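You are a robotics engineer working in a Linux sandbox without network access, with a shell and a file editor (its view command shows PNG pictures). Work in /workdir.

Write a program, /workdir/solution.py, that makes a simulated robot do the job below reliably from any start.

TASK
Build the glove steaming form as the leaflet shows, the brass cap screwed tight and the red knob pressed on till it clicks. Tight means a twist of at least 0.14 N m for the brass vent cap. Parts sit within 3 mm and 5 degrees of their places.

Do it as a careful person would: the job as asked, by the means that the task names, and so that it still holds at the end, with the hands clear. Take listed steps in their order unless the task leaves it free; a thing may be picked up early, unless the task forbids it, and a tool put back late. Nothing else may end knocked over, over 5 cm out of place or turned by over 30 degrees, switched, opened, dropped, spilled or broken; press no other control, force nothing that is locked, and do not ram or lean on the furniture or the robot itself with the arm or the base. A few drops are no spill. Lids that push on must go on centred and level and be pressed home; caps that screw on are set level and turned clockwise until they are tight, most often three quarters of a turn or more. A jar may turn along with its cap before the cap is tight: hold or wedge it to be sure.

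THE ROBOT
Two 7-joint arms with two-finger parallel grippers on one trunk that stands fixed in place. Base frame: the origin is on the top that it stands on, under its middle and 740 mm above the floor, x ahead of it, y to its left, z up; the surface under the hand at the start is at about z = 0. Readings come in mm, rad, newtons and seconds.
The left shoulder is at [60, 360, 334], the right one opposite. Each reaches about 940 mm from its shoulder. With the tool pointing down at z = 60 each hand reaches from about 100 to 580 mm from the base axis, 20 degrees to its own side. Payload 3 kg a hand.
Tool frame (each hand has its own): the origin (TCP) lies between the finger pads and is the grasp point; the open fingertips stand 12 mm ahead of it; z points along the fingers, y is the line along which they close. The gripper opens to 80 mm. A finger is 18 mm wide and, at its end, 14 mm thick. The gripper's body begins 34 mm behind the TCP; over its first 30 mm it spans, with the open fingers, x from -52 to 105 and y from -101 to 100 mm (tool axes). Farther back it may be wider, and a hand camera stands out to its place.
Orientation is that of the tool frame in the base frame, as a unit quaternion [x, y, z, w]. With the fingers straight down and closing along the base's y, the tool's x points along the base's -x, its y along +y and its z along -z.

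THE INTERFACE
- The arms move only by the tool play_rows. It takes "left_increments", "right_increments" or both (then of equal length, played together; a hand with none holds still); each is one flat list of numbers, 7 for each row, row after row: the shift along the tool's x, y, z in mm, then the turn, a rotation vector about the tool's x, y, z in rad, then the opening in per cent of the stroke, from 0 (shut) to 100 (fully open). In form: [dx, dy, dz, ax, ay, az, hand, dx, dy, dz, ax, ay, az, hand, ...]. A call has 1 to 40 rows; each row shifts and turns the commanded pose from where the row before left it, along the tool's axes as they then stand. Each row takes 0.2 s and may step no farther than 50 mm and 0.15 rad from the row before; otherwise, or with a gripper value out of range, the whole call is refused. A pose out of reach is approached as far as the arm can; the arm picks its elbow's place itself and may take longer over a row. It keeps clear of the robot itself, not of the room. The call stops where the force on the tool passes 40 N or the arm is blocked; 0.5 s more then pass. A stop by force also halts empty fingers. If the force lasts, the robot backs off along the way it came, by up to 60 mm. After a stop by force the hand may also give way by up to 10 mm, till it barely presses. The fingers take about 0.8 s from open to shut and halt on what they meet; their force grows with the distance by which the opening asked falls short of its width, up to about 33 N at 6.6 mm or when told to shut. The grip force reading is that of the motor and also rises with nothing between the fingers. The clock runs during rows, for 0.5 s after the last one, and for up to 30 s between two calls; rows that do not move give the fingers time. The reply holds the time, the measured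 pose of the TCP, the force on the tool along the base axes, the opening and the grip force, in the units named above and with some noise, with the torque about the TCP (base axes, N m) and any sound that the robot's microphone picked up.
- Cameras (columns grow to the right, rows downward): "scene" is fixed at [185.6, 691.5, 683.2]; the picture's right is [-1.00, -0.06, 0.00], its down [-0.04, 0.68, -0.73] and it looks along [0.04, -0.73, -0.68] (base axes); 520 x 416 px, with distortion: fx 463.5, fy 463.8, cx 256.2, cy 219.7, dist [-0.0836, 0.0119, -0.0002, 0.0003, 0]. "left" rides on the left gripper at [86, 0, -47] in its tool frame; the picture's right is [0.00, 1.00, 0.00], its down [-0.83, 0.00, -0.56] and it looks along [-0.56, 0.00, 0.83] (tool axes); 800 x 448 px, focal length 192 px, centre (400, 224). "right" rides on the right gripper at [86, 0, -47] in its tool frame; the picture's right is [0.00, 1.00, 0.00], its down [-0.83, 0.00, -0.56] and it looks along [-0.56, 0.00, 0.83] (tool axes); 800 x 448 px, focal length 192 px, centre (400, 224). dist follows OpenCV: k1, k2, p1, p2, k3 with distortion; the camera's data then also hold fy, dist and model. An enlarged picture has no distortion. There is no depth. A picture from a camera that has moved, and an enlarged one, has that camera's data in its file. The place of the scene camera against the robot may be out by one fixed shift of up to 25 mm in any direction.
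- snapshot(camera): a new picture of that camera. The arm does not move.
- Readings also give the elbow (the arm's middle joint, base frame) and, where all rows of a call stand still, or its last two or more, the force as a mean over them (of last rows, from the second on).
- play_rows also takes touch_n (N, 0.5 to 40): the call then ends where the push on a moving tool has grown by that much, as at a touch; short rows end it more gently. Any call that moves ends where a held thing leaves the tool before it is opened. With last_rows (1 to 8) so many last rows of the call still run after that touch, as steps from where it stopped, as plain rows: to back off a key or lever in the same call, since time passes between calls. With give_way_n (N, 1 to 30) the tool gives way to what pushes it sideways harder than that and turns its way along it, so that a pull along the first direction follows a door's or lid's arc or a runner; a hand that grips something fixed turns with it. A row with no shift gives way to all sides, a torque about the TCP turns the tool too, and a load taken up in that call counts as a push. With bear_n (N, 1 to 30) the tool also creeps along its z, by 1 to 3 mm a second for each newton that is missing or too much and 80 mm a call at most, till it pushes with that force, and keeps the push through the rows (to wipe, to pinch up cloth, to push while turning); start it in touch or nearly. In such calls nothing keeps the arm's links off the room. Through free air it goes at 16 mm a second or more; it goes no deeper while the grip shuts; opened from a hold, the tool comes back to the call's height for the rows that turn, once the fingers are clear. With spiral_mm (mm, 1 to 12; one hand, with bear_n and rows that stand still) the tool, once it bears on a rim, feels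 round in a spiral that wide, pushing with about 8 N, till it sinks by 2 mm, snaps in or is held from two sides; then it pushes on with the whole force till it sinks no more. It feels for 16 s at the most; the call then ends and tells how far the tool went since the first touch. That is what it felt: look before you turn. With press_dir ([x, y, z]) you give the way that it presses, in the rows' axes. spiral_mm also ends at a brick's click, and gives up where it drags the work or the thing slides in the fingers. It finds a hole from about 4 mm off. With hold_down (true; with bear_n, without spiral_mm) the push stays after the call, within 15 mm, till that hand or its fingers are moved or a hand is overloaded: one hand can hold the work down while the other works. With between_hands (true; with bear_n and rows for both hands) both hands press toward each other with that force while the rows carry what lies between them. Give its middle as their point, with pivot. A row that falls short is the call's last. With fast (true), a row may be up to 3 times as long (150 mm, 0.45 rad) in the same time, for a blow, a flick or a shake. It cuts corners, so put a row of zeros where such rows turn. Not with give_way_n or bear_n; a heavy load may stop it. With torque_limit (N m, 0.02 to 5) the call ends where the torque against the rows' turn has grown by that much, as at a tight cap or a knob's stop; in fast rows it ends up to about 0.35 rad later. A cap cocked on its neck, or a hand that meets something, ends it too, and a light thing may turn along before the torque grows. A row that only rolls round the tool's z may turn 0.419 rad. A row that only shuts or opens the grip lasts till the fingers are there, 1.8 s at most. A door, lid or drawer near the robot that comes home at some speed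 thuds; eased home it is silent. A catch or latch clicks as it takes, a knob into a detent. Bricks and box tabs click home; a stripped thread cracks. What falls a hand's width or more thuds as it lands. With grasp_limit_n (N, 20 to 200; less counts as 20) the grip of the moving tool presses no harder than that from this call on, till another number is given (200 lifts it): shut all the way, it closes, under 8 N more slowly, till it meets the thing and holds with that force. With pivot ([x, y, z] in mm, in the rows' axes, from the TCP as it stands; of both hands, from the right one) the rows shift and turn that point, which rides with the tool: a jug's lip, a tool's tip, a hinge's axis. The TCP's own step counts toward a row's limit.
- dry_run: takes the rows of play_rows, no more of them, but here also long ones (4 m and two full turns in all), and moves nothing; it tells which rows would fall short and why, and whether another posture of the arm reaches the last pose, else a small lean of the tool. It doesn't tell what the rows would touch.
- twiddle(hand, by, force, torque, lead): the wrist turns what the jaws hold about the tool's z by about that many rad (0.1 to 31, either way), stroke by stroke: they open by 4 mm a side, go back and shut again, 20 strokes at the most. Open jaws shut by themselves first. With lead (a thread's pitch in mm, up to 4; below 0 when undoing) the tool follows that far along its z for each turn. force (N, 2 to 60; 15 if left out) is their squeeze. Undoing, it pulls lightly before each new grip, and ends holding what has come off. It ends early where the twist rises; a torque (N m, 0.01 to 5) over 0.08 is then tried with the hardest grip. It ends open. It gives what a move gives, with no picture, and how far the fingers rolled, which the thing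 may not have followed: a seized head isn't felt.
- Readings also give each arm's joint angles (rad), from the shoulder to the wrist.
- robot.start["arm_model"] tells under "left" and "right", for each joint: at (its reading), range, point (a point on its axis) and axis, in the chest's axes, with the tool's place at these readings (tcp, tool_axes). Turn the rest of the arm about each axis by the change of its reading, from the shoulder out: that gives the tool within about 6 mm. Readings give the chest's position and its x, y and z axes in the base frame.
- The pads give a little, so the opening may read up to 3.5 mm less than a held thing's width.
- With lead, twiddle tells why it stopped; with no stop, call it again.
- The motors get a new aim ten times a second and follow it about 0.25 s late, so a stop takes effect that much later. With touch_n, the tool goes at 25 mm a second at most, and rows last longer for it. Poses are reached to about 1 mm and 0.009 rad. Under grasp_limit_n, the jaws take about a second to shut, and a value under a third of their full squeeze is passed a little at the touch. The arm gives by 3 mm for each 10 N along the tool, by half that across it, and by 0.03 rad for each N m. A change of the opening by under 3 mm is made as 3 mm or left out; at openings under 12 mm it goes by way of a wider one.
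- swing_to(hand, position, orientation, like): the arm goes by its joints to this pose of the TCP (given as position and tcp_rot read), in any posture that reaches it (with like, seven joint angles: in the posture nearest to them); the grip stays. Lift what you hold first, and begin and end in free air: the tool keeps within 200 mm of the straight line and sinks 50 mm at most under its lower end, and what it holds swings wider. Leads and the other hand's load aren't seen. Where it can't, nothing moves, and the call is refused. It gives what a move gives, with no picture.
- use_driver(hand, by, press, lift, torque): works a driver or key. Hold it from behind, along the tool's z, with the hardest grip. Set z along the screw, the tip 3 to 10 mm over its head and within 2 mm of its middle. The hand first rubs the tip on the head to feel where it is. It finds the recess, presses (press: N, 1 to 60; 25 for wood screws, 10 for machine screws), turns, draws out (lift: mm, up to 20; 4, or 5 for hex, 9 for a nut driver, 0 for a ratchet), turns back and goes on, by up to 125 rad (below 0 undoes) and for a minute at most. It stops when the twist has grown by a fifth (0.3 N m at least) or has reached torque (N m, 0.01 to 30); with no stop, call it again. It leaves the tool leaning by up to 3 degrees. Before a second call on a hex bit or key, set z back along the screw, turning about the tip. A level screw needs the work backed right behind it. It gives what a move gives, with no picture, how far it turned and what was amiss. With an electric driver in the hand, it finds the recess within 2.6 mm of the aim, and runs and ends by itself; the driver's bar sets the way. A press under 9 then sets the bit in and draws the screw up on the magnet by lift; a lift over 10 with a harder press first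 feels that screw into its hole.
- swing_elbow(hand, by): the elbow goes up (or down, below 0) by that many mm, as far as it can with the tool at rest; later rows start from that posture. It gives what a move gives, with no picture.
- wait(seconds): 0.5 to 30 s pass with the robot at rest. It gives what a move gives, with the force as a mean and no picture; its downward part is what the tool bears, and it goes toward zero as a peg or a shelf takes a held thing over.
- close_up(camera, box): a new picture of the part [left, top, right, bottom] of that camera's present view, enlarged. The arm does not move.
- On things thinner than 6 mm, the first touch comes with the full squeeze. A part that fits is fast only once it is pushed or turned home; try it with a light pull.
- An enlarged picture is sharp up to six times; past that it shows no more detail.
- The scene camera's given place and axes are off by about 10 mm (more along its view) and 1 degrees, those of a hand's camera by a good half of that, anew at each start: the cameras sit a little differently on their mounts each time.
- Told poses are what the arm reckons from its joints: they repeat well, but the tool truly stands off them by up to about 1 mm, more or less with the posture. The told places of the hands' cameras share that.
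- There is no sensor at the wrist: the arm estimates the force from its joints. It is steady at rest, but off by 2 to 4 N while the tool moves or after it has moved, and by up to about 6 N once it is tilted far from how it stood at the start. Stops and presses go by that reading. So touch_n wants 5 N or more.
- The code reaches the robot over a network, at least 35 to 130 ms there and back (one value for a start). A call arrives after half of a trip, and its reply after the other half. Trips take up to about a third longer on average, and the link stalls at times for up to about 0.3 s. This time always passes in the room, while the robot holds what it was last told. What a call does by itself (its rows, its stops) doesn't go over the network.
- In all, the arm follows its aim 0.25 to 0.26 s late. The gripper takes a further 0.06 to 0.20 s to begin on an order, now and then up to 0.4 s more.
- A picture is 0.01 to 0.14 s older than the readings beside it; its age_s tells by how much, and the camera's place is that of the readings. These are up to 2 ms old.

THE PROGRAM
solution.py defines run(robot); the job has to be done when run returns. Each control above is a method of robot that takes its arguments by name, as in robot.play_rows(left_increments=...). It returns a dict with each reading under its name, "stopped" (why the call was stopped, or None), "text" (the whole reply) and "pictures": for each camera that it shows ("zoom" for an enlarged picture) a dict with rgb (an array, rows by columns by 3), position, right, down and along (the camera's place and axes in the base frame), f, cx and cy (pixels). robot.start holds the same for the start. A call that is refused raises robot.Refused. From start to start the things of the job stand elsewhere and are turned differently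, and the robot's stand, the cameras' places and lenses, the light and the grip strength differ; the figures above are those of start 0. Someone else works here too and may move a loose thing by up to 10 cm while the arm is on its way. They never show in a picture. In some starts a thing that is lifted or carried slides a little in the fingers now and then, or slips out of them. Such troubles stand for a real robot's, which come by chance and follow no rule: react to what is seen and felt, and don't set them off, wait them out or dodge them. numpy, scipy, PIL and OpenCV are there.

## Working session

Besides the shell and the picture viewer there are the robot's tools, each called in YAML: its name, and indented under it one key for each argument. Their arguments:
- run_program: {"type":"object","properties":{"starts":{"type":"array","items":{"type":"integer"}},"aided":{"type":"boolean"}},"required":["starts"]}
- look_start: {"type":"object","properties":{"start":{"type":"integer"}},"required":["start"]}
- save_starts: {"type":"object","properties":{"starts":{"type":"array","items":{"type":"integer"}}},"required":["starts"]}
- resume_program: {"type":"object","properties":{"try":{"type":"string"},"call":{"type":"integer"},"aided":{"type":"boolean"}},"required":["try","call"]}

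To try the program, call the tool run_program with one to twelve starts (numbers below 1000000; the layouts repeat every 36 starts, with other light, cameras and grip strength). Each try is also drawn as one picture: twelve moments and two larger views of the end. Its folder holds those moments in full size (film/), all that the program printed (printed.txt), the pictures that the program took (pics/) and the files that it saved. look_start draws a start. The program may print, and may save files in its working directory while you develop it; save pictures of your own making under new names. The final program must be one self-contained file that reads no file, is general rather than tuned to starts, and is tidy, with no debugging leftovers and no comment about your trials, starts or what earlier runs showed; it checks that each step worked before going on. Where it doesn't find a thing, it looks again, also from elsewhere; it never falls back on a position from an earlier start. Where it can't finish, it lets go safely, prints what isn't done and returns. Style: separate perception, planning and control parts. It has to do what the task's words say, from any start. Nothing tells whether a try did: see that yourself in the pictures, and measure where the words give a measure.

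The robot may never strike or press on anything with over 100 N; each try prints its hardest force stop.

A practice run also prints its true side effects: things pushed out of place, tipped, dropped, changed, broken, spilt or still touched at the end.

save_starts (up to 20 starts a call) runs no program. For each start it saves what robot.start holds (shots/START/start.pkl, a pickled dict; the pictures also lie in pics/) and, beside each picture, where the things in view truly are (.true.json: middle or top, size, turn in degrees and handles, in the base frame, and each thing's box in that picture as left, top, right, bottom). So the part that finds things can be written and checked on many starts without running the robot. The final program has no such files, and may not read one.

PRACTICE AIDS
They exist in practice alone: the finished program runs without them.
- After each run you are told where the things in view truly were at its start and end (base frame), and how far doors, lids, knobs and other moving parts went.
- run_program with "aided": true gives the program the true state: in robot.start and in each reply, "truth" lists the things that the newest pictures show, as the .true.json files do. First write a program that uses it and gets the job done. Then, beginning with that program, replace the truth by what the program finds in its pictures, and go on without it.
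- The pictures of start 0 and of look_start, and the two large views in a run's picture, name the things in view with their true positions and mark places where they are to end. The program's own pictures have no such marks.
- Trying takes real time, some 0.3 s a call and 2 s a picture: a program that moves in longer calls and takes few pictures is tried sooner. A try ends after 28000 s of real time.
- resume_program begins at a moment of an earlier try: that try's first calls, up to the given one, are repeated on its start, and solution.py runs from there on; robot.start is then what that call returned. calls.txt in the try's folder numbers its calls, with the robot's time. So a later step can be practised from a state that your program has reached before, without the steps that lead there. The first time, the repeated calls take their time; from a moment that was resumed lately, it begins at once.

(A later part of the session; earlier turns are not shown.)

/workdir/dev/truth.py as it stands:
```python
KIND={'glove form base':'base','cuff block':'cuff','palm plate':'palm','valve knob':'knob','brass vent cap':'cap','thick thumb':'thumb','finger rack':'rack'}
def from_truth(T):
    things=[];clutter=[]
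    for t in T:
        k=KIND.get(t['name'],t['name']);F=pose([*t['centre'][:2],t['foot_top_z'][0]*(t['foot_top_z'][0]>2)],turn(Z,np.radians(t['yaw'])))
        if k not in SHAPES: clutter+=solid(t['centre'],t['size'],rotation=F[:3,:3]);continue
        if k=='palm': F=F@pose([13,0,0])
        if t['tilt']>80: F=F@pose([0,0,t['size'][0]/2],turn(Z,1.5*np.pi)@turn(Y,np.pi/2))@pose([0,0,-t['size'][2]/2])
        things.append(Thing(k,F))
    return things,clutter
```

```bash
cd /workdir && cat src/h_grasps.py
```

```text
# =============================================================================
# Planning: grips, and where to take and to set a part
# =============================================================================

PAD_MIDDLE = 3.0            # how far the middle of the pads lies ahead of the TCP
FINGERTIP = 12.0            # how far the fingertips stand ahead of the TCP
HOVER = 60.0                # the height above a grip from which the hand goes straight down
SPINS = np.radians(np.arange(0, 360, 15))
TILTS = (0, 15, -15, 30, -30, 45, -45, 60, -60)
STROKES = np.radians((80, 55, 35))      # how far the wrist may turn the cap at a time
LEEWAY = 40.0, np.radians(22)           # how far the base or the rack may be shifted and turned to make room


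class Grip:
    """A way to hold a part: the tool's pose in the part's frame, the width held, and how awkward it is.

    The fingers come down at the start pose. Where that differs, they slide or turn the part as they shut."""

    def __init__(self, tool, width, opening, cost=0.0, start=None):
        self.tool, self.width, self.opening, self.cost = tool, width, min(opening, 80.0), cost
        self.start = tool if start is None else start

    def at(self, tool):
        return Grip(tool, self.width, self.opening)


def grip_at(point, width, tilt, spin=0, cost=0.0, play=18.0, roll=0, aside=0.0, skew=0):
    """The grip with the pads' middle at a point of the part. Angles are in degrees; a tilt above zero has the camera on top."""
    tilt, spin, roll, skew = np.radians((tilt, spin, roll, skew))
    pads = pose(point, turn(Z, spin) @ turn(Y, tilt) @ DOWN @ turn(Z, roll))
    tool, start = pads @ pose(-PAD_MIDDLE * Z), None
    if aside or skew:
        start = pose(point, turn(X, skew)) @ pose(np.negative(point)) @ tool @ pose(aside * Y)
        play += width / np.cos(skew) - width + 18 * abs(np.tan(skew)) + 2 * abs(aside)
    return Grip(tool, width, width + play, cost + (abs(tilt) * 4 / np.pi + 0.6) * (tilt != 0) + 0.2 * (tilt < 0), start)


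def over_table(size, tilt):
    """How far from the axis of a lying round part the pads' middle must be for their corners to clear the table."""
    corner = 9 * (abs(np.sin(np.radians(tilt))) + abs(np.cos(np.radians(tilt))))
    return np.sign(tilt) * max(0.0, corner + 3 - size / 2)


def digit_grips(size, length, rest):
    if rest == "upright":
        return [grip_at((0, 0, length - depth), size, tilt, cost=cost) for depth, cost in ((26, 0), (17, 0.4))
                for tilt in TILTS + (52, -52, 75, 90)]
    steep = (60, 75, 90, 110, 125, -60, -75, -90, -110, -125)
    ways = [(depth, tilt, {"cost": cost, "play": play}) for depth, cost, play in ((24, 0, 18), (17, 0.8, 10), (42, 1.5, 10))
            for tilt in (37, 45, -52) + steep]
    ways += [(depth, tilt, {"cost": 3, "play": 8, "aside": aside}) for depth in (20, 40) for aside in (-20, 20) for tilt in steep]
    ways += [(29, tilt, {"cost": 2 + abs(skew) / 20, "play": 7, "skew": skew}) for skew in (-38, -22, 22, 38) for tilt in steep]
    return [grip_at((over_table(size, tilt), 0, length - depth), size, tilt, **options) for depth, tilt, options in ways]


def disc_grips(size, height, rest):
    low = height / 2 + 3.5
    if rest == "lying":
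        return [grip_at((over_table(size, tilt), 0, low + 1), size, tilt) for tilt in (37, 45, 55, 75, 90, -45, -55, -75, -90)]
    if rest == "upside down":
        return [grip_at((0, 0, height - 15), size, tilt) for tilt in (135, 143, 127, -135, -143, -127)]
    grips = [grip_at((0, 0, low + rise), size, tilt, cost=rise / 3) for rise in (0, 2.5, 5, 7)
             for tilt in TILTS + (37, -37, 53) if rise < 3 or abs(tilt) > 20]
    return grips + [grip_at((0, 0, low + rise), size, tilt, cost=2 + rise / 3, play=8, aside=side * (36 - size / 2))
                    for rise, tilts in ((1, (0, 15)), (4, (30, 45, 50, -22, -30)), (6.5, (50, 55, -30))) for tilt in tilts for side in (-1, 1)]


def cuff_grips(rest):
    if rest == "upright":
        grips = [grip_at((x, 0, 40.5), 32, tilt, spin, cost) for x, cost in ((0, 0), (-12, 2), (12, 2))
                 for tilt in TILTS for spin in (0, 180)]
        return grips + [grip_at((0, 0, 40.5), 64, tilt, spin, 2.5) for tilt in TILTS for spin in (90, 270)]
    height, tilts = (12, (125, 135, 145)) if rest == "upside down" else (29, (37, 45, 60, 75, 90))
    return [grip_at((0, 0, height), 66, side * tilt, spin) for tilt in tilts for side in (1, -1) for spin in (90, 270)]


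def palm_grips(rest):
    if rest == "upright":
        return [grip_at((x, 0, z), 24, tilt, spin, cost) for x, z, cost in ((-4, 66, 0), (-22, 66, 1), (16, 66, 1), (-4, 75, 1))
                for tilt in TILTS for spin in (0, 180)]
    if rest in ("lying", "upside down"):
        height, tilts = (62, (37, 45, 60, 90)) if rest == "lying" else (24, (125, 135, 145))
        return [grip_at((-24, 0, height), 24, side * tilt, spin) for tilt in tilts for side in (1, -1) for spin in (0, 180)]
    return []


def grips_for(kind, rest):
    if kind in DIGITS:
        return digit_grips(*DIGITS[kind], rest)
    if kind in DISCS:
        return disc_grips(DISCS[kind], SHAPES[kind].height, rest)
    return cuff_grips(rest) if kind == "cuff" else palm_grips(rest)


GRIPS = {(kind, rest): grips_for(kind, rest) for kind in RESTS for rest in RESTS[kind]}
GRIPS["base", "upright"] = [grip_at((-0.5, POST_ROW, 86), 39, tilt, spin) for tilt in TILTS for spin in (90, 270)]
GRIPS["rack", "upright"] = [grip_at((x, 0, 14), 50, tilt, spin, abs(x) / 50) for x in (0, -70, 70) for tilt in TILTS[:5] for spin in (0, 180)]


def spun(thing, frame):
    """The poses that a part may have at a place: a round one may be turned at will."""
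    return frame @ pose(rotation=turn(Z, SPINS)) if thing.round else frame[None]


class Station:
    """Where a hand works: the tool's pose, the part's pose, and the posture from which it comes down by the rise."""

    def __init__(self, cost=np.inf, tool=None, part=None, rise=0.0, joints=None):
        self.cost, self.tool, self.part, self.rise, self.joints = cost, tool, part, rise, joints
        self.stroke = self.opening = 0.0            # for turning, and for pressing


def best_station(room, thing, frames, grip, rise, sight, near=None, path=()):
    """The best of a part's poses at which the hand can come down by the rise, shut or open, and go up again.

    sight gives a height above the station, and a point that the camera should see from there;
    path gives further poses for the tool to pass, in its own frame at the station."""
    tools = frames @ grip.start
    cost = np.where(tools[:, 2, 2] < 0.1, 0.0, np.inf)
    own = placed(frames[0], thing.shape.solids)
    onward = [tools @ step for step in path]
    lifts = [shifted(tools, height * Z) for height in np.linspace(0, rise, int(rise / 18) + 2)]
    for index, each in enumerate(lifts + onward):
        able = np.isfinite(cost)
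        jaws = np.minimum(room.jaw_gap(each[able], grip.opening), room.jaw_gap(each[able], grip.width) + 1)
        body = room.body_gap(each[able], own if index < len(lifts) else ())
        cost[able] = np.maximum(cost[able], 1.5 * crowding(jaws - 0.7, 5) + 3 * crowding(body - 1.5, 10))
        if np.isinf(cost).all():
            return Station()
    if grip.start is not grip.tool:
        load = load_spheres(thing.shape, inverse(grip.tool))
        cost += crowding(room.jaw_gap(shifted(tools, 6 * Z), (grip.width + grip.opening) / 2, load), 4)
    able = np.flatnonzero(np.isfinite(cost))
    if not len(able):
        return Station()
    cost[able] += room.blindness(carry(tools[able], MOUNT[:3, 3]) + sight[0] * Z, sight[1])
    moves = [each[able] for each in [lifts[len(lifts) // 2], tools] + onward[2::3]]
    strain, joints = room.reach(lifts[-1][able], moves, near)
    best = np.argmin(cost[able] + strain)
    return Station(cost[able][best] + strain[best], tools[able][best], frames[able][best], rise, joints[best])


def pick_station(room, thing, grip, path=()):
    return best_station(room, thing, spun(thing, thing.frame), grip, HOVER, (HOVER, thing.middle), path=path)


def place_station(room, thing, grip, goal, near=None):
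    held = Grip(grip.tool, grip.width, min(grip.width + 12, grip.opening))
    sight = (goal.travel + 4, goal.frame[:3, 3] + (goal.travel + 6) * Z)
    return best_station(room, thing, spun(thing, goal.frame), held, goal.travel + 35, sight, near)


def screw_station(room, cap, near):
    """From where to turn the cap, and by how much at a time."""
    stations = []
    for stroke in STROKES:
        path = pose(rotation=turn(Z, np.linspace(0, stroke, 10)[1:]))
        station = best_station(room, cap, spun(cap, cap.frame), Grip(pose(15.5 * Z, DOWN), 28, 40), 45, (45, cap.middle), near, path)
        station.cost, station.stroke = station.cost + 2 / stroke, stroke
        stations.append(station)
    return min(stations, key=lambda station: station.cost)


def press_station(room, thing, near):
    """From where to press on the top of a part with the fingertips."""
    opening = 18.0 * (thing.kind == "cuff")         # astride the posts
    grip = Grip(pose((thing.shape.height + FINGERTIP) * Z, DOWN), opening, opening)
    station = best_station(room, thing, thing.frame @ pose(rotation=turn(Z, SPINS)), grip, 45, (45, thing.middle), near)
    station.opening = opening
    return station


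def resting_places(room, thing, rest, spots, count=3):
    """Poses for a part that is to rest in a certain way, at the most open spots of the table."""
    room_at = np.minimum(*(distance(room.solids[1:] + ARM_FEET, spots + z * Z, 150.0) + z / 2 for z in (0, 50)))
    merit = room_at - 0.08 * np.linalg.norm(spots - (320, 0, 15), axis=1)
    angles = [0.0] if thing.round and rest == "upright" else SPINS[::3]
    frames = []
    for _ in range(count):
        spot = spots[merit.argmax()]
        merit[np.linalg.norm(spots - spot, axis=1) < 110] = -np.inf
        frames += [pose((*spot[:2], 0), turn(Z, angle)) @ RESTS[thing.kind][rest] for angle in angles]
    return frames


def useful_rests(thing):
    """The ways of resting from which a part can be brought to the form, the best first."""
    if thing.kind in DIGITS:
        return ["lying"]
    return ["upright"] if thing.upright else [rest for rest in ("upright", "lying", "lying back") if rest in RESTS[thing.kind]]


class Goal:
    """Where a thing is to go, how deep it slides in there, and whether that is its place on the form."""

    def __init__(self, frame, travel=0.0, final=False):
        self.frame, self.travel, self.final = frame, travel, final


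class Transfer:
    """One hand's plan to take a thing and set it at a goal."""

    def __init__(self, cost=np.inf, thing=None, hand=None, grip=None, pick=None, goal=None):
        self.cost, self.thing, self.hand, self.grip, self.pick, self.goal = cost, thing, hand, grip, pick, goal


class Carrier:
    """Finds how the hands can move one thing through the given rooms."""

    def __init__(self, rooms, thing, spots, handicap, banned):
        self.rooms, self.thing, self.spots, self._picks = rooms, thing, spots, {}
        self.choices = sorted(((grip.cost + handicap[hand], hand, grip) for hand in rooms for grip in GRIPS[thing.kind, thing.rest]
                               if (hand, grip) not in banned), key=lambda choice: choice[0])

    def pick(self, hand, grip):
        if (hand, grip) not in self._picks:
            self._picks[hand, grip] = pick_station(self.rooms[hand], self.thing, grip)
        return self._picks[hand, grip]

    def direct(self, goal, limit=np.inf):
        """The cheapest transfer by either hand that costs less than the limit."""
        best = Transfer()
        for cost, hand, grip in self.choices:
            if cost + 0.3 < limit and cost + self.pick(hand, grip).cost < limit:
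                pick = self.pick(hand, grip)
                cost += pick.cost + place_station(self.rooms[hand], self.thing, grip, goal, pick.joints).cost
                if cost < limit:
                    best, limit = Transfer(cost, self.thing, hand, grip, pick, goal), cost
        return best

    def endings(self, goal, rest):
        """The hands and grips that can set the part at a goal once it rests in a certain way, the cheapest first."""
        choices = [(grip.cost + place_station(room, self.thing, grip, goal).cost, hand, grip)
                   for hand, room in self.rooms.items() for grip in GRIPS[self.thing.kind, rest] if grip.start is grip.tool]
        return sorted((choice for choice in choices if choice[0] < np.inf), key=lambda choice: choice[0])[:24]

    def cheapest_pick(self, choices, thing):
        best = np.inf
        for cost, hand, grip in choices:
            if cost + 0.3 < best:
                best = min(best, cost + pick_station(self.rooms[hand], thing, grip).cost)
        return best

    def hardship(self, goal):
        """How awkward it is at best to take the part, plus how awkward to set it."""
        taking = self.cheapest_pick(self.choices, self.thing)
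        return taking if taking == np.inf else taking + (self.endings(goal, useful_rests(self.thing)[0]) + [(np.inf,)])[0][0]

    def places(self, rest):
        return resting_places(self.rooms[HANDS[0]], self.thing, rest, self.spots)

    def aside(self):
        """A transfer to any free spot."""
        best = Transfer(14.0)
        for frame in self.places(useful_rests(self.thing)[0])[::1 if self.thing.kind in DISCS else 3]:
            best = min(best, self.direct(Goal(frame), best.cost), key=lambda plan: plan.cost)
        return best

    def toward(self, goal):
        """The transfer to a goal; or where that is awkward, to a free spot from which it is easier."""
        best = self.direct(goal)
        total = best.cost
        for rest in useful_rests(self.thing) if total > 8 and any(each.cost < np.inf for each in self._picks.values()) else ():
            endings = self.endings(goal, rest)
            onward = [(self.cheapest_pick(endings, Thing(self.thing.kind, frame)) + 3, frame) for frame in self.places(rest)]
            for second, frame in sorted(onward, key=lambda pair: pair[0]):
                first = self.direct(Goal(frame), 2 * (total - second - 0.3)) if second < total else Transfer()
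                if first.hand:
                    best, total = first, first.cost / 2 + second
        return best

    def drag(self, frame):
        """The cheapest way to drag the thing over the table to a pose."""
        best, way = Transfer(), between(self.thing.frame, frame, np.linspace(0, 1, 7)[1:])
        for cost, hand, grip in self.choices:
            if cost + self.pick(hand, grip).cost < best.cost:
                pick = pick_station(self.rooms[hand], self.thing, grip, inverse(self.thing.frame @ grip.tool) @ way @ grip.tool)
                best = min(best, Transfer(cost + pick.cost, self.thing, hand, grip, pick, Goal(frame)), key=lambda plan: plan.cost)
        return best


class Planner:
    """Decides what to move next, so that a part gets to its place."""

    def __init__(self, world, arms):
        self.world, self.arms = world, arms
        self.parks = {hand: Room(arm, []).reach(pose([(200, arm.side * 700, 420)], turn(Z, arm.side * 1.1) @ DOWN))[1][0]
                      for hand, arm in arms.items()}
        self.parked = {hand: arm_solids(arms[other], self.parks[other]) for hand, other in (HANDS, HANDS[::-1])}
        self.banned, self.dragged, self.favourite = set(), set(), HANDS[0]

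    def room(self, hand, *without):
        """A hand's free space once the other one is out of the way."""
        return Room(self.arms[hand], self.world.solids(*without) + self.parked[hand])

    def carrier(self, thing, *gone):
        handicap = {hand: 0.7 * (hand != self.favourite) + sum(banned == hand for banned, _ in self.banned) for hand in HANDS}
        return Carrier({hand: self.room(hand, thing, *gone) for hand in HANDS}, thing, self.world.spots, handicap, self.banned)

    def goal(self, seat, travel):
        return Goal(self.world.base.frame @ pose(seat), travel, True)

    def viewpoint(self, hand, x, y):
        """The posture with a hand's camera high over a place, looking at the table's middle strip."""
        pitch = np.arcsin(-MOUNT[0, 2]) - np.arctan2(370 - x, 470)
        tools = pose((x, y, 470), turn(Z, np.radians([0, -15, 15])) @ turn(Y, pitch) @ DOWN) @ pose(-MOUNT[:3, 3])
        costs, joints = self.room(hand).reach(tools)
        return joints[np.argmin(costs + (0, 1, 1))]

    def put_down(self, hand, part, grip, near, goal=None):
        """The station at which a held part can be set on the table: at a goal, or else anywhere."""
        room, rests = self.room(hand), useful_rests(part) + ["lying"] * (not part.upright)
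        goals = [goal] * bool(goal) + [Goal(frame) for rest in rests for frame in resting_places(room, part, rest, self.world.spots)]
        best = Station()
        for goal in goals:
            if best.cost > 6:
                best = min(best, place_station(room, part, grip, goal, near), key=lambda station: station.cost)
        return best

    def plan(self, part, seat, travel):
        """The next transfer: of the part itself, or else of something that stands in its way."""
        def hardship(*gone):
            return self.carrier(part, *gone).hardship(self.goal(seat, travel))

        plan = self.carrier(part).toward(self.goal(seat, travel))
        wanted = min(hardship() - 3, 12) if plan.cost > 9 else 0
        for blockers in self.blockers(part, not plan.hand) if wanted > 1 else ():
            if hardship(*blockers) < wanted:
                other = self.carrier(blockers[0]).aside() if blockers[0].kind in RESTS else self.make_room(blockers[0], hardship)
                if other.hand:
                    return other
        return plan if plan.hand or len(self.world.mounted) > 3 else self.make_room(self.world.base, hardship)

    def blockers(self, part, with_rack):
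        """Groups of things that may be in the way to a part, each in the order in which to clear it."""
        near = sorted((thing for thing in self.world.loose if thing.kind in RESTS and thing is not part),
                      key=lambda thing: np.linalg.norm(thing.middle - part.middle))
        groups = [[near[index] for index in group] for group in ([0], [1], [2], [0, 1], [0, 2], [0, 1, 2], [0, 1, 2, 3])
                  if group[-1] < len(near)]
        for rack in (thing for thing in self.world.loose if thing.kind == "rack" and with_rack):
            groups.append([thing for thing in near if distance(rack.solids, thing.frame[None, :3, 3])[0] < 0] + [rack])
        return groups

    def make_room(self, thing, hardship):
        """A small drag of the base or the rack, after which a part is easier to handle; each is dragged once at most."""
        riders, home = self.world.mounted if thing is self.world.base else [], thing.frame
        others, carrier = self.world.solids(thing, *riders) + POLE + ARM_FEET, self.carrier(thing, *riders)
        frames = [shifted(home, LEEWAY[0] * turn(Z, way) @ X) @ pose(rotation=turn(Z, LEEWAY[1] * spin))
                  for way in SPINS[::3] for spin in (0, -1, 1) if thing.kind not in self.dragged]
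        gaps = [distance(others, carry(between(home, frame, (0.5, 1)), thing.shape.edges[:, :3]), FAR).min() for frame in frames]
        best = Transfer()
        for index in np.argsort(gaps)[::-1]:
            drag = carrier.drag(frames[index]) if gaps[index] > 6 and best.cost > 9 else Transfer()
            if drag.hand:
                self.world.move(thing, frames[index])
                drag.cost += hardship()
                self.world.move(thing, home)
                best = min(best, drag, key=lambda plan: plan.cost)
        return best
```

```bash
cd /workdir && cat src/j_job.py
```

```text
# =============================================================================
# Control: the job
# =============================================================================

TIGHT = 0.17                # N m: the twist that the cap has to bear, with a margin
VIEWS = ({"left": ((230, 270), (300, 0)), "right": ((300, -240), (220, -500))},
         {"left": ((330, 140), (200, -90)), "right": ((220, -170), (370, -420))})


def apart(frame, other):
    """How far two poses differ: mm, with a degree counted as one mm."""
    step = difference(frame, other)
    return np.linalg.norm(step[:3]) + np.degrees(np.linalg.norm(step[3:]))


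class Job:
    """Builds the form step by step, one hand at a time."""

    def __init__(self, robot):
        self.hands = {name: Hand(robot, name) for name in HANDS}
        self.world, self.done, self.surveys, self.lost = World(), 0, 0, True
        self.planner = Planner(self.world, {name: hand.arm for name, hand in self.hands.items()})
        self.active = self.hands[HANDS[0]]

    # ---- getting about

    def other(self, hand):
        return self.hands[HANDS[hand.name == HANDS[0]]]

    def swing(self, hand, joints):
        """Go to a posture by a clear way; False if there is none."""
        if np.abs(hand.joints - joints).max() < 0.02:
            return True
        other = self.other(hand)
        room = Room(hand.arm, self.world.solids() + arm_solids(other.arm, other.joints))
        way = room.route(hand.joints, joints, hand.width, hand.load)
        for stop in way or ():
            hand.swing(stop)
        return way is not None

    def park(self, hand):
        joints = self.planner.parks[hand.name]
        return np.abs(hand.joints - joints).max() < 0.2 or self.swing(hand, joints)

    def travel(self, hand, joints):
        other = self.other(hand)
        parked = self.park(other) or self.park(hand) and self.park(other)
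        self.active, self.planner.favourite = hand, hand.name
        if not (parked and self.swing(hand, joints)):
            raise Trouble(f"there is no clear way for the {hand.name} arm")

    # ---- looking

    def prepare(self):
        """Lift the hands over the leaflet and find their cameras' true places."""
        for hand in self.hands.values():
            hand.order = 100.0
            hand.rise(max(0.0, 400 - hand.tool[2, 3]))
        for hand in self.hands.values():
            for _ in range(4):
                if hand.calibrate():
                    break
                hand.move(hand.tool @ pose(rotation=turn(Z, 0.4 * hand.arm.side)))
            else:
                raise Trouble(f"the {hand.name} camera does not show its fingers")

    def survey(self):
        """Look over the whole table, from other places than the last time."""
        views, places = {}, VIEWS[self.surveys % len(VIEWS)]
        self.surveys += 1
        for hand in (self.active, self.other(self.active)):
            hand.own_view.frame = hand.own_view.tool @ hand.mount
            views[hand] = [hand.own_view]
            for x, y in places[hand.name]:
                self.travel(hand, self.planner.viewpoint(hand.name, x, y))
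                views[hand].append(hand.overview())
        wanted = [kind for kind, _, _ in STEPS[len(self.world.mounted):]]
        for hand in self.hands.values():
            if hand.part:
                wanted.remove(hand.part.kind)
        missing = self.world.update(list(views.values()), wanted)
        if missing:
            raise Lost(f"the {missing[0]} was not found")
        for hand in views:
            hand.mount = hand.own_view.mount
        self.lost = False

    def see(self, hand, thing):
        """Look closely at a thing on the table."""
        if thing is self.world.base:
            return self.see_form(hand, (0, POST_ROW, PALM_FOOT))
        picture = hand.look(carry(thing.frame, thing.shape.edges[:, :3]), 16, hand.jaws)
        found = find_on_table(thing, picture, self.world.solids(thing))
        if found.share < CLEAR:
            raise Lost(f"the {thing.kind} is not where it was")
        thing.frame = found.frame

    def see_form(self, hand, seat):
        """Look closely at the form around one place on it, or at all of it if little shows there."""
        world, shape = self.world, self.world.form(self.done)
        unsure = [each for part in world.mounted[self.done:] for rise in (0, 10) for each in placed(pose(rise * Z), part.solids)]
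        hiding = hand.holding + unsure + world.solids(world.base, *world.mounted)
        for span in (40, 110):
            picture = hand.look(carry(world.base.frame, seat + grid((-span, span), (-span, span), (0, 30))), 14, hand.jaws)
            found = find_on_table(world.base, picture, hiding, shape)
            if found.share > 0.8 * CLEAR and found.count > 35:
                return world.move(world.base, found.frame)
        if len(visible_edges(shape, world.base.frame, picture, hiding)[0]) > 60:
            raise Lost("the base is not where it was")

    def see_held(self, hand):
        """Check that the hand still holds its part, and find out how."""
        part = hand.part
        if not hand.has_part:
            raise Lost(f"the {part.kind} is not in the fingers")
        picture = hand.look(carry(hand.held, part.shape.edges[:, :3]), 12)
        found = find_in_hand(part, hand.held, picture, hand.jaws + self.world.solids())
        if found.share > 0.8 * CLEAR:
            hand.grip = hand.grip.at(inverse(found.frame) @ picture.tool)

    def see_seated(self, part, seat):
        """How far a part on the form stands proud of its place; infinite if that does not show from here."""
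        hand = self.active
        if np.linalg.norm(hand.tool[:3, 3] - part.middle) > 170:
            return np.inf
        hand.open_to(80)
        self.see_form(hand, seat)
        picture = hand.look(carry(part.frame, part.shape.edges[:, :3]), 16)
        found = find_seated(part, picture, hand.jaws + self.world.solids(part))
        step = found.frame[:3, 3] - part.frame[:3, 3]
        return step[2] if found.share > CLEAR and np.linalg.norm(step[:2]) < 2.5 else np.inf

    # ---- handling a part

    def let_go(self, hand):
        hand.open_to(min(hand.grip.width + 12, hand.grip.opening))
        hand.part = hand.grip = None

    def grasp(self, plan):
        """Shut the fingers on a thing; False if it stands otherwise than planned for. A way that fails is not tried again."""
        hand, thing, grip, planned = self.hands[plan.hand], plan.thing, plan.grip, plan.thing.frame
        self.planner.banned.add((hand.name, grip))
        hand.open_to(80)
        self.travel(hand, plan.pick.joints)
        self.see(hand, thing)
        if apart(planned, thing.frame) > 2.5:
            self.planner.banned.remove((hand.name, grip))
            return False
        tool = thing.frame @ inverse(planned) @ plan.pick.tool
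        if not hand.can_reach(shifted(tool, HOVER * Z), tool):
            return False
        hand.open_to(grip.opening)
        hand.move(shifted(tool, (HOVER - 5) * Z))
        if not hand.try_move(shifted(tool, 2 * Z), pace=5.0, touch_n=10):
            raise Lost(f"something is in the way to the {thing.kind}")
        hand.settle(tool)
        hand.shut()
        for _ in range(2 * (grip.start is not grip.tool)):
            hand.open_to(grip.width + 6)
            hand.shut()
        if not -4.5 < hand.width - grip.width < 3:
            raise Lost(f"the {thing.kind} did not come between the fingers")
        hand.grip = grip.at(grip.tool @ inverse(tool) @ hand.tool)
        self.planner.banned.remove((hand.name, grip))
        return True

    def lift(self, hand, part):
        self.world.loose.remove(part)
        hand.part, hand.tries = part, 0
        hand.rise(HOVER, pace=15.0)

    def drag(self, hand, thing, frame):
        """Drag the gripped base or rack to a pose."""
        self.planner.dragged.add(thing.kind)
        if not hand.try_move(frame @ hand.grip.tool, pace=3.0, spin=0.03):
            raise Lost(f"the {thing.kind} does not slide")
        self.let_go(hand)
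        self.world.move(thing, frame)
        hand.rise(HOVER)
        self.lost = True

    def lower(self, hand, frame, travel):
        """Lower the held part toward a pose till it touches; returns how far above that it stopped."""
        hand.settle(shifted(frame @ hand.grip.tool, (travel + 4) * Z))
        grip = hand.grip
        self.see_held(hand)
        if apart(grip.tool, hand.grip.tool) > 3:
            raise Trouble(f"the {hand.part.kind} slid in the fingers")
        tool = frame @ hand.grip.tool
        hand.settle(shifted(tool, (travel + 3) * Z))
        if hand.try_move(shifted(tool, (travel - 4) * Z), pace=1.0, touch_n=8) and travel:
            hand.try_move(shifted(tool, -4 * Z), pace=2.0, touch_n=8)
        if not hand.has_part:
            raise Lost(f"the {hand.part.kind} left the fingers")
        return hand.held[2, 3] - frame[2, 3]

    def set_aside(self, hand, goal=None):
        """Put the held part down on the table."""
        self.see_held(hand)
        part = hand.part
        station = self.planner.put_down(hand.name, part, hand.grip, hand.joints, goal)
        if station.cost == np.inf:
            raise Trouble(f"there is no place to put the {part.kind} down")
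        self.travel(hand, station.joints)
        self.see_held(hand)
        self.lower(hand, station.part, 0.0)
        part.frame = station.part
        self.let_go(hand)
        self.world.loose.append(part)
        hand.rise(station.rise + 15)
        self.planner.banned.clear()

    def mount(self, hand, seat, travel):
        """Bring the held part onto its post or into its socket; put it down if this grip will not do."""
        self.see_held(hand)
        part, grip, base = hand.part, hand.grip, self.world.base.frame
        station = place_station(self.planner.room(hand.name), part, grip, self.planner.goal(seat, travel), hand.joints)
        hand.tries += 1
        if station.cost == np.inf or hand.tries > 4:
            return self.set_aside(hand)
        self.travel(hand, station.joints)
        self.see_held(hand)
        self.see_form(hand, seat)
        if max(apart(grip.tool, hand.grip.tool), apart(base, self.world.base.frame)) > 3:
            return
        frame = self.world.base.frame @ inverse(base) @ station.part
        proud = self.lower(hand, frame, travel)
        if proud > travel - 2.5:
            hand.bear(10, spiral_mm=3)
            proud = hand.held[2, 3] - frame[2, 3]
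        if not hand.has_part or not -3.3 < proud < travel - 2.5:
            raise Trouble(f"the {part.kind} did not go on")
        if proud > 1.5 and part.kind not in DISCS:
            hand.try_move(shifted(frame @ hand.grip.tool, -8 * Z), pace=2.0, touch_n=22)
        self.let_go(hand)
        part.frame = self.world.base.frame @ pose(seat)
        self.world.mounted.append(part)
        hand.move(shifted(frame @ grip.tool, station.rise * Z))

    # ---- making a part fast

    def hover(self, part, seat, find):
        """Bring a hand over a part on the form, to the station that find gives for its room."""
        choices = [(find(self.planner.room(name, part), part, hand.joints), hand) for name, hand in self.hands.items()]
        station, hand = min(choices, key=lambda choice: choice[0].cost + (choice[1] is not self.active))
        if station.cost == np.inf:
            raise Trouble(f"no hand can get at the {part.kind} on the form")
        before = self.world.base.frame
        hand.open_to(80)
        self.travel(hand, station.joints)
        self.see_form(hand, seat)
        if apart(before, self.world.base.frame) > 3:
            raise Trouble("the base has moved")
        station.tool = self.world.base.frame @ inverse(before) @ station.tool
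        return hand, station

    def screw(self, cap, seat):
        """Turn the cap clockwise, stroke by stroke, till it bears the twist."""
        hand, station = self.hover(cap, seat, screw_station)
        hand.open_to(40)
        hand.move(shifted(station.tool, 25 * Z), shifted(station.tool, 3 * Z), pace=5.0, touch_n=10)
        for turned in np.arange(0, 11 * np.pi, station.stroke):
            start = shifted(station.tool, max(0.0, 3 - 0.2 * turned) * Z)
            hand.move(start)
            if hand.twiddle(station.stroke) and turned < 8.5 * np.pi:
                continue
            hand.move(start)
            if self.bears_twist(hand):
                hand.rise(station.rise)
                return
        raise Trouble("the cap does not get tight")

    def bears_twist(self, hand):
        """Twist the cap with the hardest grip; what the wrist is rid of as the jaws open is the twist that it bore."""
        hand.shut()
        if abs(hand.width - DISCS["cap"] + 1) > 3:
            raise Trouble("the cap is not in the fingers")
        hand.move(hand.tool @ pose(rotation=turn(Z, 0.15)), spin=0.03)
        hand.wait()
        twist = hand.twist
        hand.open_to(40)
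        return twist - hand.twist >= TIGHT

    def press(self, part, seat):
        """Feel for a part with the fingertips and, unless it is the cap, press it home.

        Returns how far it then stands proud, and whether it clicked."""
        hand, station = self.hover(part, seat, press_station)
        hand.open_to(station.opening)
        hand.move(shifted(station.tool, 20 * Z))
        if hand.try_move(shifted(station.tool, -5 * Z), pace=1.5, touch_n=7):
            self.world.mounted.remove(part)
            self.world.fallen.add(part.kind)
            raise Lost(f"the {part.kind} is not on the form")
        heard = hand.heard
        if part.kind != "cap" and not heard:
            hand.bear(29)
            heard = hand.heard
            if not heard and hand.tool[2, 3] - station.tool[2, 3] > 1.5:
                hand.try_move(shifted(hand.tool, -8 * Z), pace=0.7, touch_n=9)
                heard = hand.heard
        proud = hand.tool[2, 3] - station.tool[2, 3]
        hand.try_move(shifted(station.tool, (station.rise + 10) * Z))
        return proud, "snap" in heard or "click" in heard

    def fasten(self, part, seat):
        """Screw or press a part home as it needs, and check by sight or by touch that it is."""
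        proud, clicked = np.inf if part.kind == "knob" else self.see_seated(part, seat), False
        if part.kind == "cap":
            if proud == np.inf:
                self.press(part, seat)
            self.screw(part, seat)
            proud = self.see_seated(part, seat)
        if proud > 2:
            proud, clicked = self.press(part, seat)
        if proud > (3 if clicked else 2):
            raise Trouble(f"the {part.kind} is not home")

    # ---- the steps

    def fetch(self, part, seat, travel):
        """Take up a part, or first move it or something else so that it can be taken."""
        plan = self.planner.plan(part, seat, travel)
        if not plan.hand:
            self.planner.banned.clear()
            raise Lost(f"no hand can get at the {part.kind}")
        if not self.grasp(plan):
            return
        if plan.thing.kind not in RESTS:
            return self.drag(self.active, plan.thing, plan.goal.frame)
        self.lift(self.active, plan.thing)
        if not plan.goal.final:
            self.set_aside(self.active, plan.goal)

    def advance(self):
        """Do the next piece of the present step."""
        kind, seat, travel = STEPS[self.done]
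        world, hand = self.world, next((hand for hand in self.hands.values() if hand.part), None)
        part = next((thing for thing in world.loose if thing.kind == kind), None)
        if self.lost:
            self.survey()
        elif len(world.mounted) > self.done:
            self.fasten(world.mounted[-1], seat)
            self.done += 1
            self.planner.banned.clear()
        elif hand and hand.part.kind == kind:
            self.mount(hand, seat, travel)
        elif hand:
            self.set_aside(hand)
        elif part:
            self.fetch(part, seat, travel)
        else:
            world.fallen.add(kind)
            raise Lost(f"no {kind} was found")

    def back_off(self):
        """After a trouble: note what has left the fingers, and take the active hand straight up, out of the work."""
        for hand in self.hands.values():
            if hand.part and not hand.has_part:
                self.world.fallen.add(hand.part.kind)
                self.let_go(hand)
                self.lost = True
        hand = self.active
        if not hand.part and hand.width > 5 and hand.order == 0:
            hand.open_to(hand.width + 10)
        for _ in range(8):
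            if self.planner.room(hand.name).swing_gap(hand.joints[None], hand.width, hand.load)[0] > 15 and hand.tool[2, 3] > 70:
                break
            hand.try_move(shifted(hand.tool, 25 * Z), pace=10.0)

    def build(self):
        self.prepare()
        for step in range(len(STEPS)):
            troubles = 0
            for _ in range(60):
                try:
                    self.advance()
                except Trouble as trouble:
                    troubles += 1
                    if troubles > 10:
                        raise
                    print(f"Trying again: {trouble}.")
                    self.lost = self.lost or isinstance(trouble, Lost) or troubles % 3 == 0
                    self.back_off()
                if self.done > step:
                    break
            else:
                raise Trouble(f"the {STEPS[step][0]} does not get to its place")

    def finish(self):
        """Put down whatever is still held, and take the hands out of the way."""
        for hand in (self.active, self.other(self.active)):
            try:
                if hand.part:
                    self.set_aside(hand)
                self.park(hand)
            except Trouble as trouble:
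                print(f"The {hand.name} hand is not clear: {trouble}.")


def run(robot):
    job = Job(robot)
    try:
        job.build()
        print("The form is built.")
    except (Trouble, robot.Refused) as trouble:
        print(f"Stopped: {trouble}. Not done: {', '.join(kind for kind, _, _ in STEPS[job.done:])}.")
        job.back_off()
    job.finish()
```

```bash
cd /workdir && cat src/g_room.py dev/why.py dev/sim.py dev/simall.sh
```

```text
# =============================================================================
# Planning: clearance and ways for one arm
# =============================================================================

# The table, its far rim and the camera pole; and how far the robot keeps its hands from the feet of its arms.
FIXTURES = solid((0, 0, -500), (4000, 4000, 1000)) + solid((1200, 0, 250), (1000, 4000, 500)) + POLE
ARM_KEEP_OUT = [part for y in (-355, 355) for part in rod(61, y, 0, 390, 198)]

# Spheres (x, y, z, radius) that cover the gripper's body and camera, in the tool's frame.
BODY_SPHERES = np.array(
    [(x, y, -41, 7) for x in (-13, 13) for y in np.linspace(-94, 94, 15)]
    + [(0, y, -56, 22) for y in np.linspace(-80, 80, 9)] + [(0, y, -80, 31) for y in np.linspace(-70, 70, 7)]
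    + [(x, y, -93, 12) for x in (-14, 14) for y in (-89, 89)]
    + [(x, y, z, 8) for x in (-44, -32) for y in (-8, 8) for z in (-53, -73)]
    + [(91.7, y, -65.3, 17) for y in (-4, 4)] + [(70, 0, -78, 14), (52, 0, -86, 14), (35, 0, -94, 14)]
    + [(0, 0, -128, 45)] + [(-k, side * k, -130, 26) for k in (30, 50) for side in (-1, 1)], float)
JAW_SPHERES = np.array([(x, y, z, 4.5) for x in (-4.3, 4.3) for y in (4.5, 10) for z in (-1.5, 7.5)]
                       + [(x * side, y, z, r) for side in (-1, 1) for x, y, z, r in
                          ((4.5, 14.5, -10, 5.5), (5, 19.5, -18.5, 5.5), (4, 19.5, -28, 7))])
NO_LOAD = np.zeros((0, 4))
FAR = 40.0          # a clearance beyond which more does not count


def jaw_spheres(opening):
    spheres = JAW_SPHERES + (0, opening / 2, 0, 0)
    return np.vstack([spheres, spheres * (1, -1, 1, 1)])


def load_spheres(shape, frame):
    """Spheres that outline a part held at a pose in the tool's frame."""
    edges = shape.edges[::max(1, len(shape.edges) // 30)]
    return np.c_[carry(frame, edges[:, :3]), edges[:, 6] + 1]


def arm_solids(arm, joints):
    """An arm with its gripper, as something for the other arm to keep well clear of."""
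    links = arm.links(joints)
    tool = links[6] @ arm.tool
    solids = [part for centre, radius in zip(arm.spheres(links), ARM_SPHERES[:, 4] + 25)
              for part in solid(centre, [2 * radius] * 3, radius, radius)]
    return solids + placed(tool, solid((0, 0, -70), (110, 204, 160), 20) + solid((70, 0, -75), (80, 30, 56)))


def gap(solids, centres, radii):
    if not len(radii):
        return np.full(centres.shape[:-2], FAR)
    return np.minimum((distance(solids, centres, FAR + radii.max()) - radii).min(-1), FAR)


def crowding(clearance, wanted):
    """A cost that rises as a clearance shrinks, and is infinite once it is gone."""
    with np.errstate(invalid="ignore"):
        return np.where(clearance > 0, np.clip(1 - clearance / wanted, 0, 1) ** 2, np.inf)


class Room:
    """The free space of one arm among the given solids."""

    def __init__(self, arm, solids):
        self.arm, self.solids = arm, FIXTURES + solids

    def jaw_gap(self, tools, opening, load=NO_LOAD, more=()):
        spheres = np.vstack([jaw_spheres(opening), load])
        return gap(self.solids + ARM_FEET + list(more), carry(tools, spheres[:, :3]), spheres[:, 3])

    def body_gap(self, tools, more=()):
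        centres = carry(tools, BODY_SPHERES[:, :3])
        return gap(self.solids + ARM_FEET + ARM_KEEP_OUT + list(more), centres, BODY_SPHERES[:, 3])

    def arm_gap(self, joints):
        """Clearance of the arm's links from the room, and of its far end from its own upper arm."""
        links = self.arm.links(joints)
        centres, radii = self.arm.spheres(links), ARM_SPHERES[:, 4]
        outer = np.r_[4:len(radii)]
        room = np.minimum(gap(self.solids, centres[..., outer, :], radii[outer]),
                          gap(ARM_FEET, centres[..., 15:, :], radii[15:]))
        large = BODY_SPHERES[BODY_SPHERES[:, 3] > 15]
        far = np.concatenate([centres[..., -6:, :], carry(links[..., 6, :, :] @ self.arm.tool, large[:, :3])], -2)
        apart = np.linalg.norm(far[..., :, None, :] - centres[..., None, :9, :], axis=-1)
        own = (apart - np.r_[radii[-6:], large[:, 3]][:, None] - radii[:9]).min((-1, -2))
        return np.minimum(room, own)

    def blindness(self, eyes, point):
        """A cost for camera places that are too close to something, or from which a point is hidden."""
        rays = point + (eyes[:, None] - point) * np.linspace(0.1, 1, 16)[:, None]
        gaps = distance(self.solids, rays, FAR)
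        return 2.0 * (gaps.min(1) < 1) + 6 * np.clip(1 - gaps[:, -1] / FAR, 0, 1) ** 2

    def strain(self, joints):
        """A cost for postures near a joint's end, stretched out or twisted."""
        slack = np.minimum(joints - self.arm.limits[:, 0], self.arm.limits[:, 1] - joints)
        cost = (3 * crowding(slack - 0.08, 0.45).sum(-1) + 3 * crowding(joints[..., 3] - 0.6, 0.4)
                + np.clip(joints[..., 0] - 1.0, 0, 0.2) * 3 + 0.15 * (np.abs(joints[..., 2]) + np.abs(joints[..., 4])))
        return np.nan_to_num(cost, nan=np.inf, posinf=np.inf)

    def reach(self, tools, moves=(), near=None):
        """For each tool pose the cost of its best posture and that posture, such that the arm can
        go on from there through the moves (each a stack of tool poses, one for each of the first)."""
        joints = self.arm.postures(tools)
        cost = self.strain(joints)
        if near is not None:
            cost += 0.04 * np.nan_to_num(np.abs(joints - near).sum(-1))
        cost[cost > np.sort(cost, 1)[:, [29]]] = np.inf
        able = np.isfinite(cost)
        cost[able] += 2 * crowding(self.arm_gap(joints[able]) - 8, 30)
        order = np.argsort(cost, 1)[:, :5]
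        joints, cost = np.take_along_axis(joints, order[..., None], 1), np.take_along_axis(cost, order, 1)
        rows, columns = np.nonzero(np.isfinite(cost))
        moved, worst = joints[rows, columns], np.zeros(len(rows))
        for targets in moves if len(rows) else ():
            before, moved = moved, self.arm.follow(moved, targets[rows])
            lost = ~(np.abs(moved - before).max(1) < 1.2)
            moved[lost] = before[lost]
            worst = np.maximum(worst, self.strain(moved) + 2 * crowding(self.arm_gap(moved) - 8, 30))
            worst[lost] = np.inf
        cost[rows, columns] = np.maximum(cost[rows, columns], worst) + 0.1 * cost[rows, columns]
        best = cost.argmin(1)
        return cost.min(1), joints[np.arange(len(tools)), best]

    def swing_gap(self, joints, opening, load):
        tools = self.arm.forward(joints)
        return np.minimum(np.minimum(self.jaw_gap(tools, opening, load), self.body_gap(tools)), self.arm_gap(joints))

    def route(self, start, goal, opening, load=NO_LOAD):
        """Postures that lead from one posture to another, as clear of everything as can be; None if there are none."""
        for clearance, rounds in ((22.0, 16), (13.0, 30), (7.0, 60)):
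            way = Router(self, np.array([start, goal]), opening, load, clearance).way(rounds)
            if way:
                return [stop for first, last in zip(way, way[1:]) for stop in self._split(first, last)]
        return None

    def _split(self, first, last):
        """A swing, halved until each piece keeps near its straight line."""
        shares = np.linspace(0, 1, 9)[:, None]
        places = self.arm.forward(first + shares * (last - first))[:, :3, 3]
        bow = np.linalg.norm(places - places[0] - shares * (places[-1] - places[0]), axis=1).max()
        if bow < 110 and places[:, 2].min() > places[[0, -1], 2].min() - 25:
            return [last]
        return self._split(first, (first + last) / 2) + self._split((first + last) / 2, last)


class Router:
    """Searches for swings between two postures that keep a clearance; near the ends they need only not get closer."""

    SWAY = np.array([310, 310, 220, 250, 125, 140, 60])     # about how far each joint moves the arm, for each rad

    def __init__(self, room, ends, opening, load, clearance):
        self.arm, self.ends, self.clearance = room.arm, ends, clearance
        self.gaps = lambda joints: room.swing_gap(joints, opening, load)
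        self.end_gaps = self.gaps(ends)

    def lengths(self, firsts, lasts):
        return np.linalg.norm((firsts[:, None] - lasts) * self.SWAY, axis=2)

    def free(self, joints):
        eased = self.end_gaps - 1.5 + (self.clearance / 80) ** 2 * np.abs(joints[:, None] - self.ends) @ self.SWAY
        return self.gaps(joints) > np.minimum(eased.min(1), self.clearance)

    def advance(self, firsts, lasts):
        """For each swing, the share of it that is free."""
        counts = (np.abs(lasts - firsts) @ self.SWAY / (0.8 * self.clearance)).astype(int) + 2
        free = self.free(np.vstack([np.linspace(first, last, count + 1)[1:] for first, last, count in zip(firsts, lasts, counts)]))
        return np.array([np.cumprod(part).mean() for part in np.split(free, np.cumsum(counts)[:-1])])

    def way(self, rounds):
        """Straight across or over raised stops if that will do, or else by exploring."""
        tools = self.arm.forward(self.ends)
        raised = [self.arm.follow(self.ends, shifted(tools, rise * Z), 10) for rise in (50, 110, 190, 280)]
        stops = np.vstack(raised + [(first + last) / 2 for first, last in raised])
        stops = stops[self.arm.slack(stops) > 0.05]
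        stops = np.vstack([self.ends, stops[self.free(stops)]])
        way = self.shortest(stops)
        chain = [] if way else self.explore(rounds)
        if chain:
            halves = np.add(chain[:-1], chain[1:]) / 2
            way = self.shortest(np.vstack([stops, chain[1:-1], halves])) or chain
        return way

    def shortest(self, stops):
        """The shortest free way from the first stop to the second; a swing is checked only once a way needs it."""
        lengths, checked = self.lengths(stops, stops) + 90, set()
        for _ in range(80):
            before, way = dijkstra(lengths, indices=1, return_predecessors=True)[1], [0]
            while before[way[-1]] >= 0:
                way.append(before[way[-1]])
            if way[-1] != 1:
                break
            new = np.array([pair for pair in zip(way, way[1:]) if pair not in checked], int).reshape(-1, 2)
            checked.update(map(tuple, new))
            blocked = new[self.advance(*stops[new.T]) < 1] if len(new) else new
            if not len(blocked):
                return list(stops[way])
            lengths[blocked[:, 0], blocked[:, 1]] = lengths[blocked[:, 1], blocked[:, 0]] = np.inf
        return None

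    def explore(self, rounds):
        """Grow a tree of free swings from each end till the two meet; returns the stops along them."""
        random, trees = np.random.default_rng(0), [[[end]] for end in self.ends]
        for _ in range(rounds):
            side = int(len(trees[1]) < len(trees[0]))
            tips = np.array([branch[-1] for branch in trees[side]])
            aims = tips[random.integers(len(tips), size=40)] + random.normal(0, 1, (40, 7)) * random.choice((30, 70, 150), (40, 1)) / self.SWAY
            grown = self.grow(trees[side], np.clip(aims, *(self.arm.limits + (0.08, -0.08)).T))
            grown = [branch for branch, _ in grown if branch][:6]
            met = self.grow(trees[1 - side], np.array([branch[-1] for branch in grown])) if grown else []
            for branch, (other, arrived) in zip(grown, met):
                if arrived:
                    return (branch + other[-2::-1])[::1 - 2 * side]
        return None

    def grow(self, tree, aims):
        """Extend the nearest branch toward each aim; returns each new branch and whether it arrived."""
        tips = np.array([branch[-1] for branch in tree])
        lengths = self.lengths(aims, tips)
        nearest = lengths.argmin(1)
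        shares = self.advance(tips[nearest], aims)
        shares = np.where(shares < 1, 0.7 * shares, 1.0)
        branches = [tree[index] + [tips[index] + share * (aim - tips[index])] if share * length > 15 or share == 1 else None
                    for index, share, aim, length in zip(nearest, shares, aims, lengths.min(1))]
        tree += [branch for branch in branches if branch]
        return list(zip(branches, shares == 1))
__name__='x';exec(open('/workdir/dev/sim.py').read())
def state(n,step):
    rob=Fake(n);job=Sim(rob);T,C=job.truth=layout(n);job.survey(False);w=job.world
    for k,seat,_ in STEPS[:step]:
        p=[t for t in w.loose if t.kind==k][0];w.loose.remove(p);p.frame=w.base.frame@pose(seat);w.mounted.append(p)
    job.done=step;k,seat,tr=STEPS[step];return job,[t for t in w.loose if t.kind==k][0],Goal(w.base.frame@pose(seat),tr,True)
def why(n,step):
    job,p,goal=state(n,step);R=job.planner.carrier(p).rooms
    best=lambda L:' '.join(f'{h[0]}{tl(g)}:{c:.1f}' for c,h,g in sorted(L,key=lambda x:x[0])[:7] if c<99)
    print(n,p.kind,p.middle.round(),'seat',goal.frame[:3,3].round())
    print('  pick',best([(g.cost+pick_station(R[h],p,g).cost,h,g) for h in R for g in GRIPS[p.kind,p.rest]]))
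    for up in {'upright',p.rest}: print('  place',up,best([(g.cost+place_station(R[h],p,g,goal).cost,h,g) for h in R for g in GRIPS[p.kind,up]]))
if len(sys.argv)>1:
    for a in sys.argv[1:]: why(*map(int,a.split(':')))
# offline kinematic run of Job: python dev/sim.py [-m SEED] [-v] layouts...
exec(open('/workdir/dev/env.py').read());exec(open('/workdir/dev/truth.py').read())
from lay import things
from collections import Counter
import io,contextlib,traceback
def layout(s):
    for f in sorted(glob.glob(f'/workdir/runs/*/survey1.pkl'))[::-1]:
        if int(f.split('/')[-2].split('start')[1])%36==s:
            T=pickle.load(open(f,'rb'))['truth']
            if T and len(from_truth(T)[0])==12: return from_truth(T)
    T,C=from_truth(things(s));have=Counter(t.kind for t in T)
    if not have['rack']:
        F=[t.frame for t in T if t.kind in('medium finger','long finger')];T.append(Thing('rack',pose(np.mean([f[:3,3] for f in F],0)*(1,1,0),F[0][:3,:3])))
    for k in('cap','knob','short finger'):
        if not have[k]: T.append(Thing(k,pose((500,-60,0))))
    return T,C
class Stuck(Exception): pass
class Refused(Exception): pass
class Fake:
    Refused=Refused
    def __init__(s,n):
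        s.start=pickle.load(open(f'/workdir/shots/{n}/start.pkl','rb'));s.r={k:v for k,v in s.start.items() if k!='pictures'};s.arm={h:Kinematics(s.start,h) for h in HANDS};s.short=[]
        for h in HANDS: s.set(h,np.array(s.r[h+'_joint angles']))
    def set(s,h,q):
        T=s.arm[h].forward(q);s.r.update({h+'_position':T[:3,3],h+'_tcp_rot':Rotation.from_matrix(T[:3,:3]).as_quat(),h+'_joint angles':q});return dict(s.r)
    def go(s,k):
        h=[h for h in HANDS if h+'_increments' in k][0];rows=np.reshape(k[h+'_increments'],(-1,7));a=s.arm[h];q=np.array(s.r[h+'_joint angles']);T=a.forward(q);ok=True
        for r in rows:
            if np.any(r[:6]):
                T=T@nudge(r[:6]);p=a.follow(q[None],T[None],3)[0]
                if np.isnan(p).any() or a.slack(p)<0: ok=False
                if not np.isnan(p).any(): q=p
        return h,q,ok,rows[-1,6]
    def play_rows(s,**k):
        h,q,ok,w=s.go(k);s.r[h+'_grip_width']=w*.8 if w else s.r[h+'_grip_width']
        if not ok: s.short.append(sys._getframe(5).f_code.co_name)
        return s.set(h,q)
    def dry_run(s,**k): return dict(text='every row is in reach' if s.go(k)[2] else 'no')
    def swing_to(s,hand,like,**k): return s.set(hand,np.array(like))
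    def wait(s,**k): return dict(s.r)
Hand.calibrate=lambda s:True;Hand.overview=lambda s:None;Hand.twiddle=lambda s,a:False
tl=lambda g:f'{np.degrees(np.arctan2(np.hypot(*g.tool[2,:2])*np.sign(g.tool[2,0]),-g.tool[2,2])):.0f}'+'*'*(g.start is not g.tool)
_plan=Planner.plan
def plan(s,part,*a):
    r=_plan(s,part,*a)
    if not r.hand: raise Stuck(f'no plan for {part.kind} {part.rest} {part.middle.round()}')
    if r.cost>6 or not r.goal.final or VERB: print(f"{r.thing.kind[:3]}{'' if r.goal.final else '>'}{r.hand[0]}{tl(r.grip)}:{r.cost:.0f}")
    ST['w']=r.grip.width;return r
Planner.plan=plan;ST={}
_shut=Hand.shut
def shut(s,*a): _shut(s);s.width=s.robot.r[s.name+'_grip_width']=ST['w']
Hand.shut=shut;Hand.has_part=True
class Sim(Job):
    move=None
    def survey(s,look=True):
        for hand in (s.active,s.other(s.active))*look:
            for x,y in VIEWS[s.surveys%2][hand.name]: s.travel(hand,s.planner.viewpoint(hand.name,x,y))
        if not s.surveys:
            T,C=s.truth;w=s.world;w.base=[t for t in T if t.kind=='base'][0];w.loose=[t for t in T if t is not w.base]
            w.clutter=FAR_SIDE+[b for f,h,_,_ in C for b in solid((f[0,3]+20,f[1,3],22.5),(2*(np.abs(f[:3,:3])@h)[0]+50,2*(np.abs(f[:3,:3])@h)[1]+8,45),15)]
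            w.spots=grid(np.arange(200,480,20),np.arange(-440,341,20),[15])
        s.surveys+=1;s.lost=False
    def see(s,hand,thing):
        if s.move and s.move(s,thing): raise Lost('moved')
    def see_form(s,*a): pass
    def see_held(s,*a): pass
    def see_seated(s,*a): return np.inf if FEEL else 0
    def lower(s,hand,frame,travel):
        hand.settle(shifted(frame@hand.grip.tool,(0,0,travel+4)));hand.move(frame@hand.grip.tool);return 0
    def bears_twist(s,h): return True
    def press(s,part,seat):
        hand,st=s.hover(part,seat,press_station);hand.move(st.tool);hand.rise(55);return 0,True
FEEL='FEEL' in os.environ
def mover(seed):
    R=np.random.default_rng(seed);kind=STEPS[R.integers(9)][0];st={}
    def f(job,thing):
        if st or thing.kind!=kind or thing.frame[2,3]>1 and thing.upright or thing.kind not in RESTS: return
        st[0]=1;S=job.world.solids(thing)+POLE+ARM_FEET;old=thing.frame
        for _ in range(200):
            d=R.uniform(40,100)*turn(Z,R.uniform(0,7))@X;m=thing.middle*(1,1,0);F=pose(m+d,turn(Z,R.uniform(-.5,.5)))@pose(-m)@old
            if distance(S,carry(F,thing.shape.edges[:,:3]),50).min()>22 and 60<F[0,3]<560: thing.frame=F;print(f'moved {kind} to {F[:2,3].round()}');return True
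    return f
def simulate(n,seed=None,prep=None):
    rob=Fake(n);job=Sim(rob);job.truth=layout(n);job.move=seed is not None and mover(seed*100+n);out=io.StringIO();t=time.time()
    if prep: prep(job)
    with contextlib.redirect_stdout(out):
        try: job.build();res='ok'
        except (Trouble,Stuck) as e: res=f'FAIL {STEPS[job.done][0]}: {e}'
        job.finish()
    L=[l.replace('Trying again: ','!')[:44] for l in out.getvalue().split('\n') if l];L=[l for k,l in enumerate(L) if not k or l!=L[k-1]]
    print(n,res,f'{time.time()-t:.0f}s',' '.join(L)[:260],set(rob.short) or '',flush=True);return job
VERB='-v' in sys.argv
if __name__=='__main__':
    A=[a for a in sys.argv[1:] if a!='-v'];seed=None
    if A[0]=='-m': seed=int(A[1]);A=A[2:]
    for n in map(int,A): simulate(n,seed)
#!/bin/bash
cd /workdir; export OMP_NUM_THREADS=1 OPENBLAS_NUM_THREADS=1
seq 0 35 | xargs -P2 -n1 python dev/sim.py "$@" > /tmp/sim.txt 2>&1; sort -n /tmp/sim.txt -o /tmp/sim.txt
```

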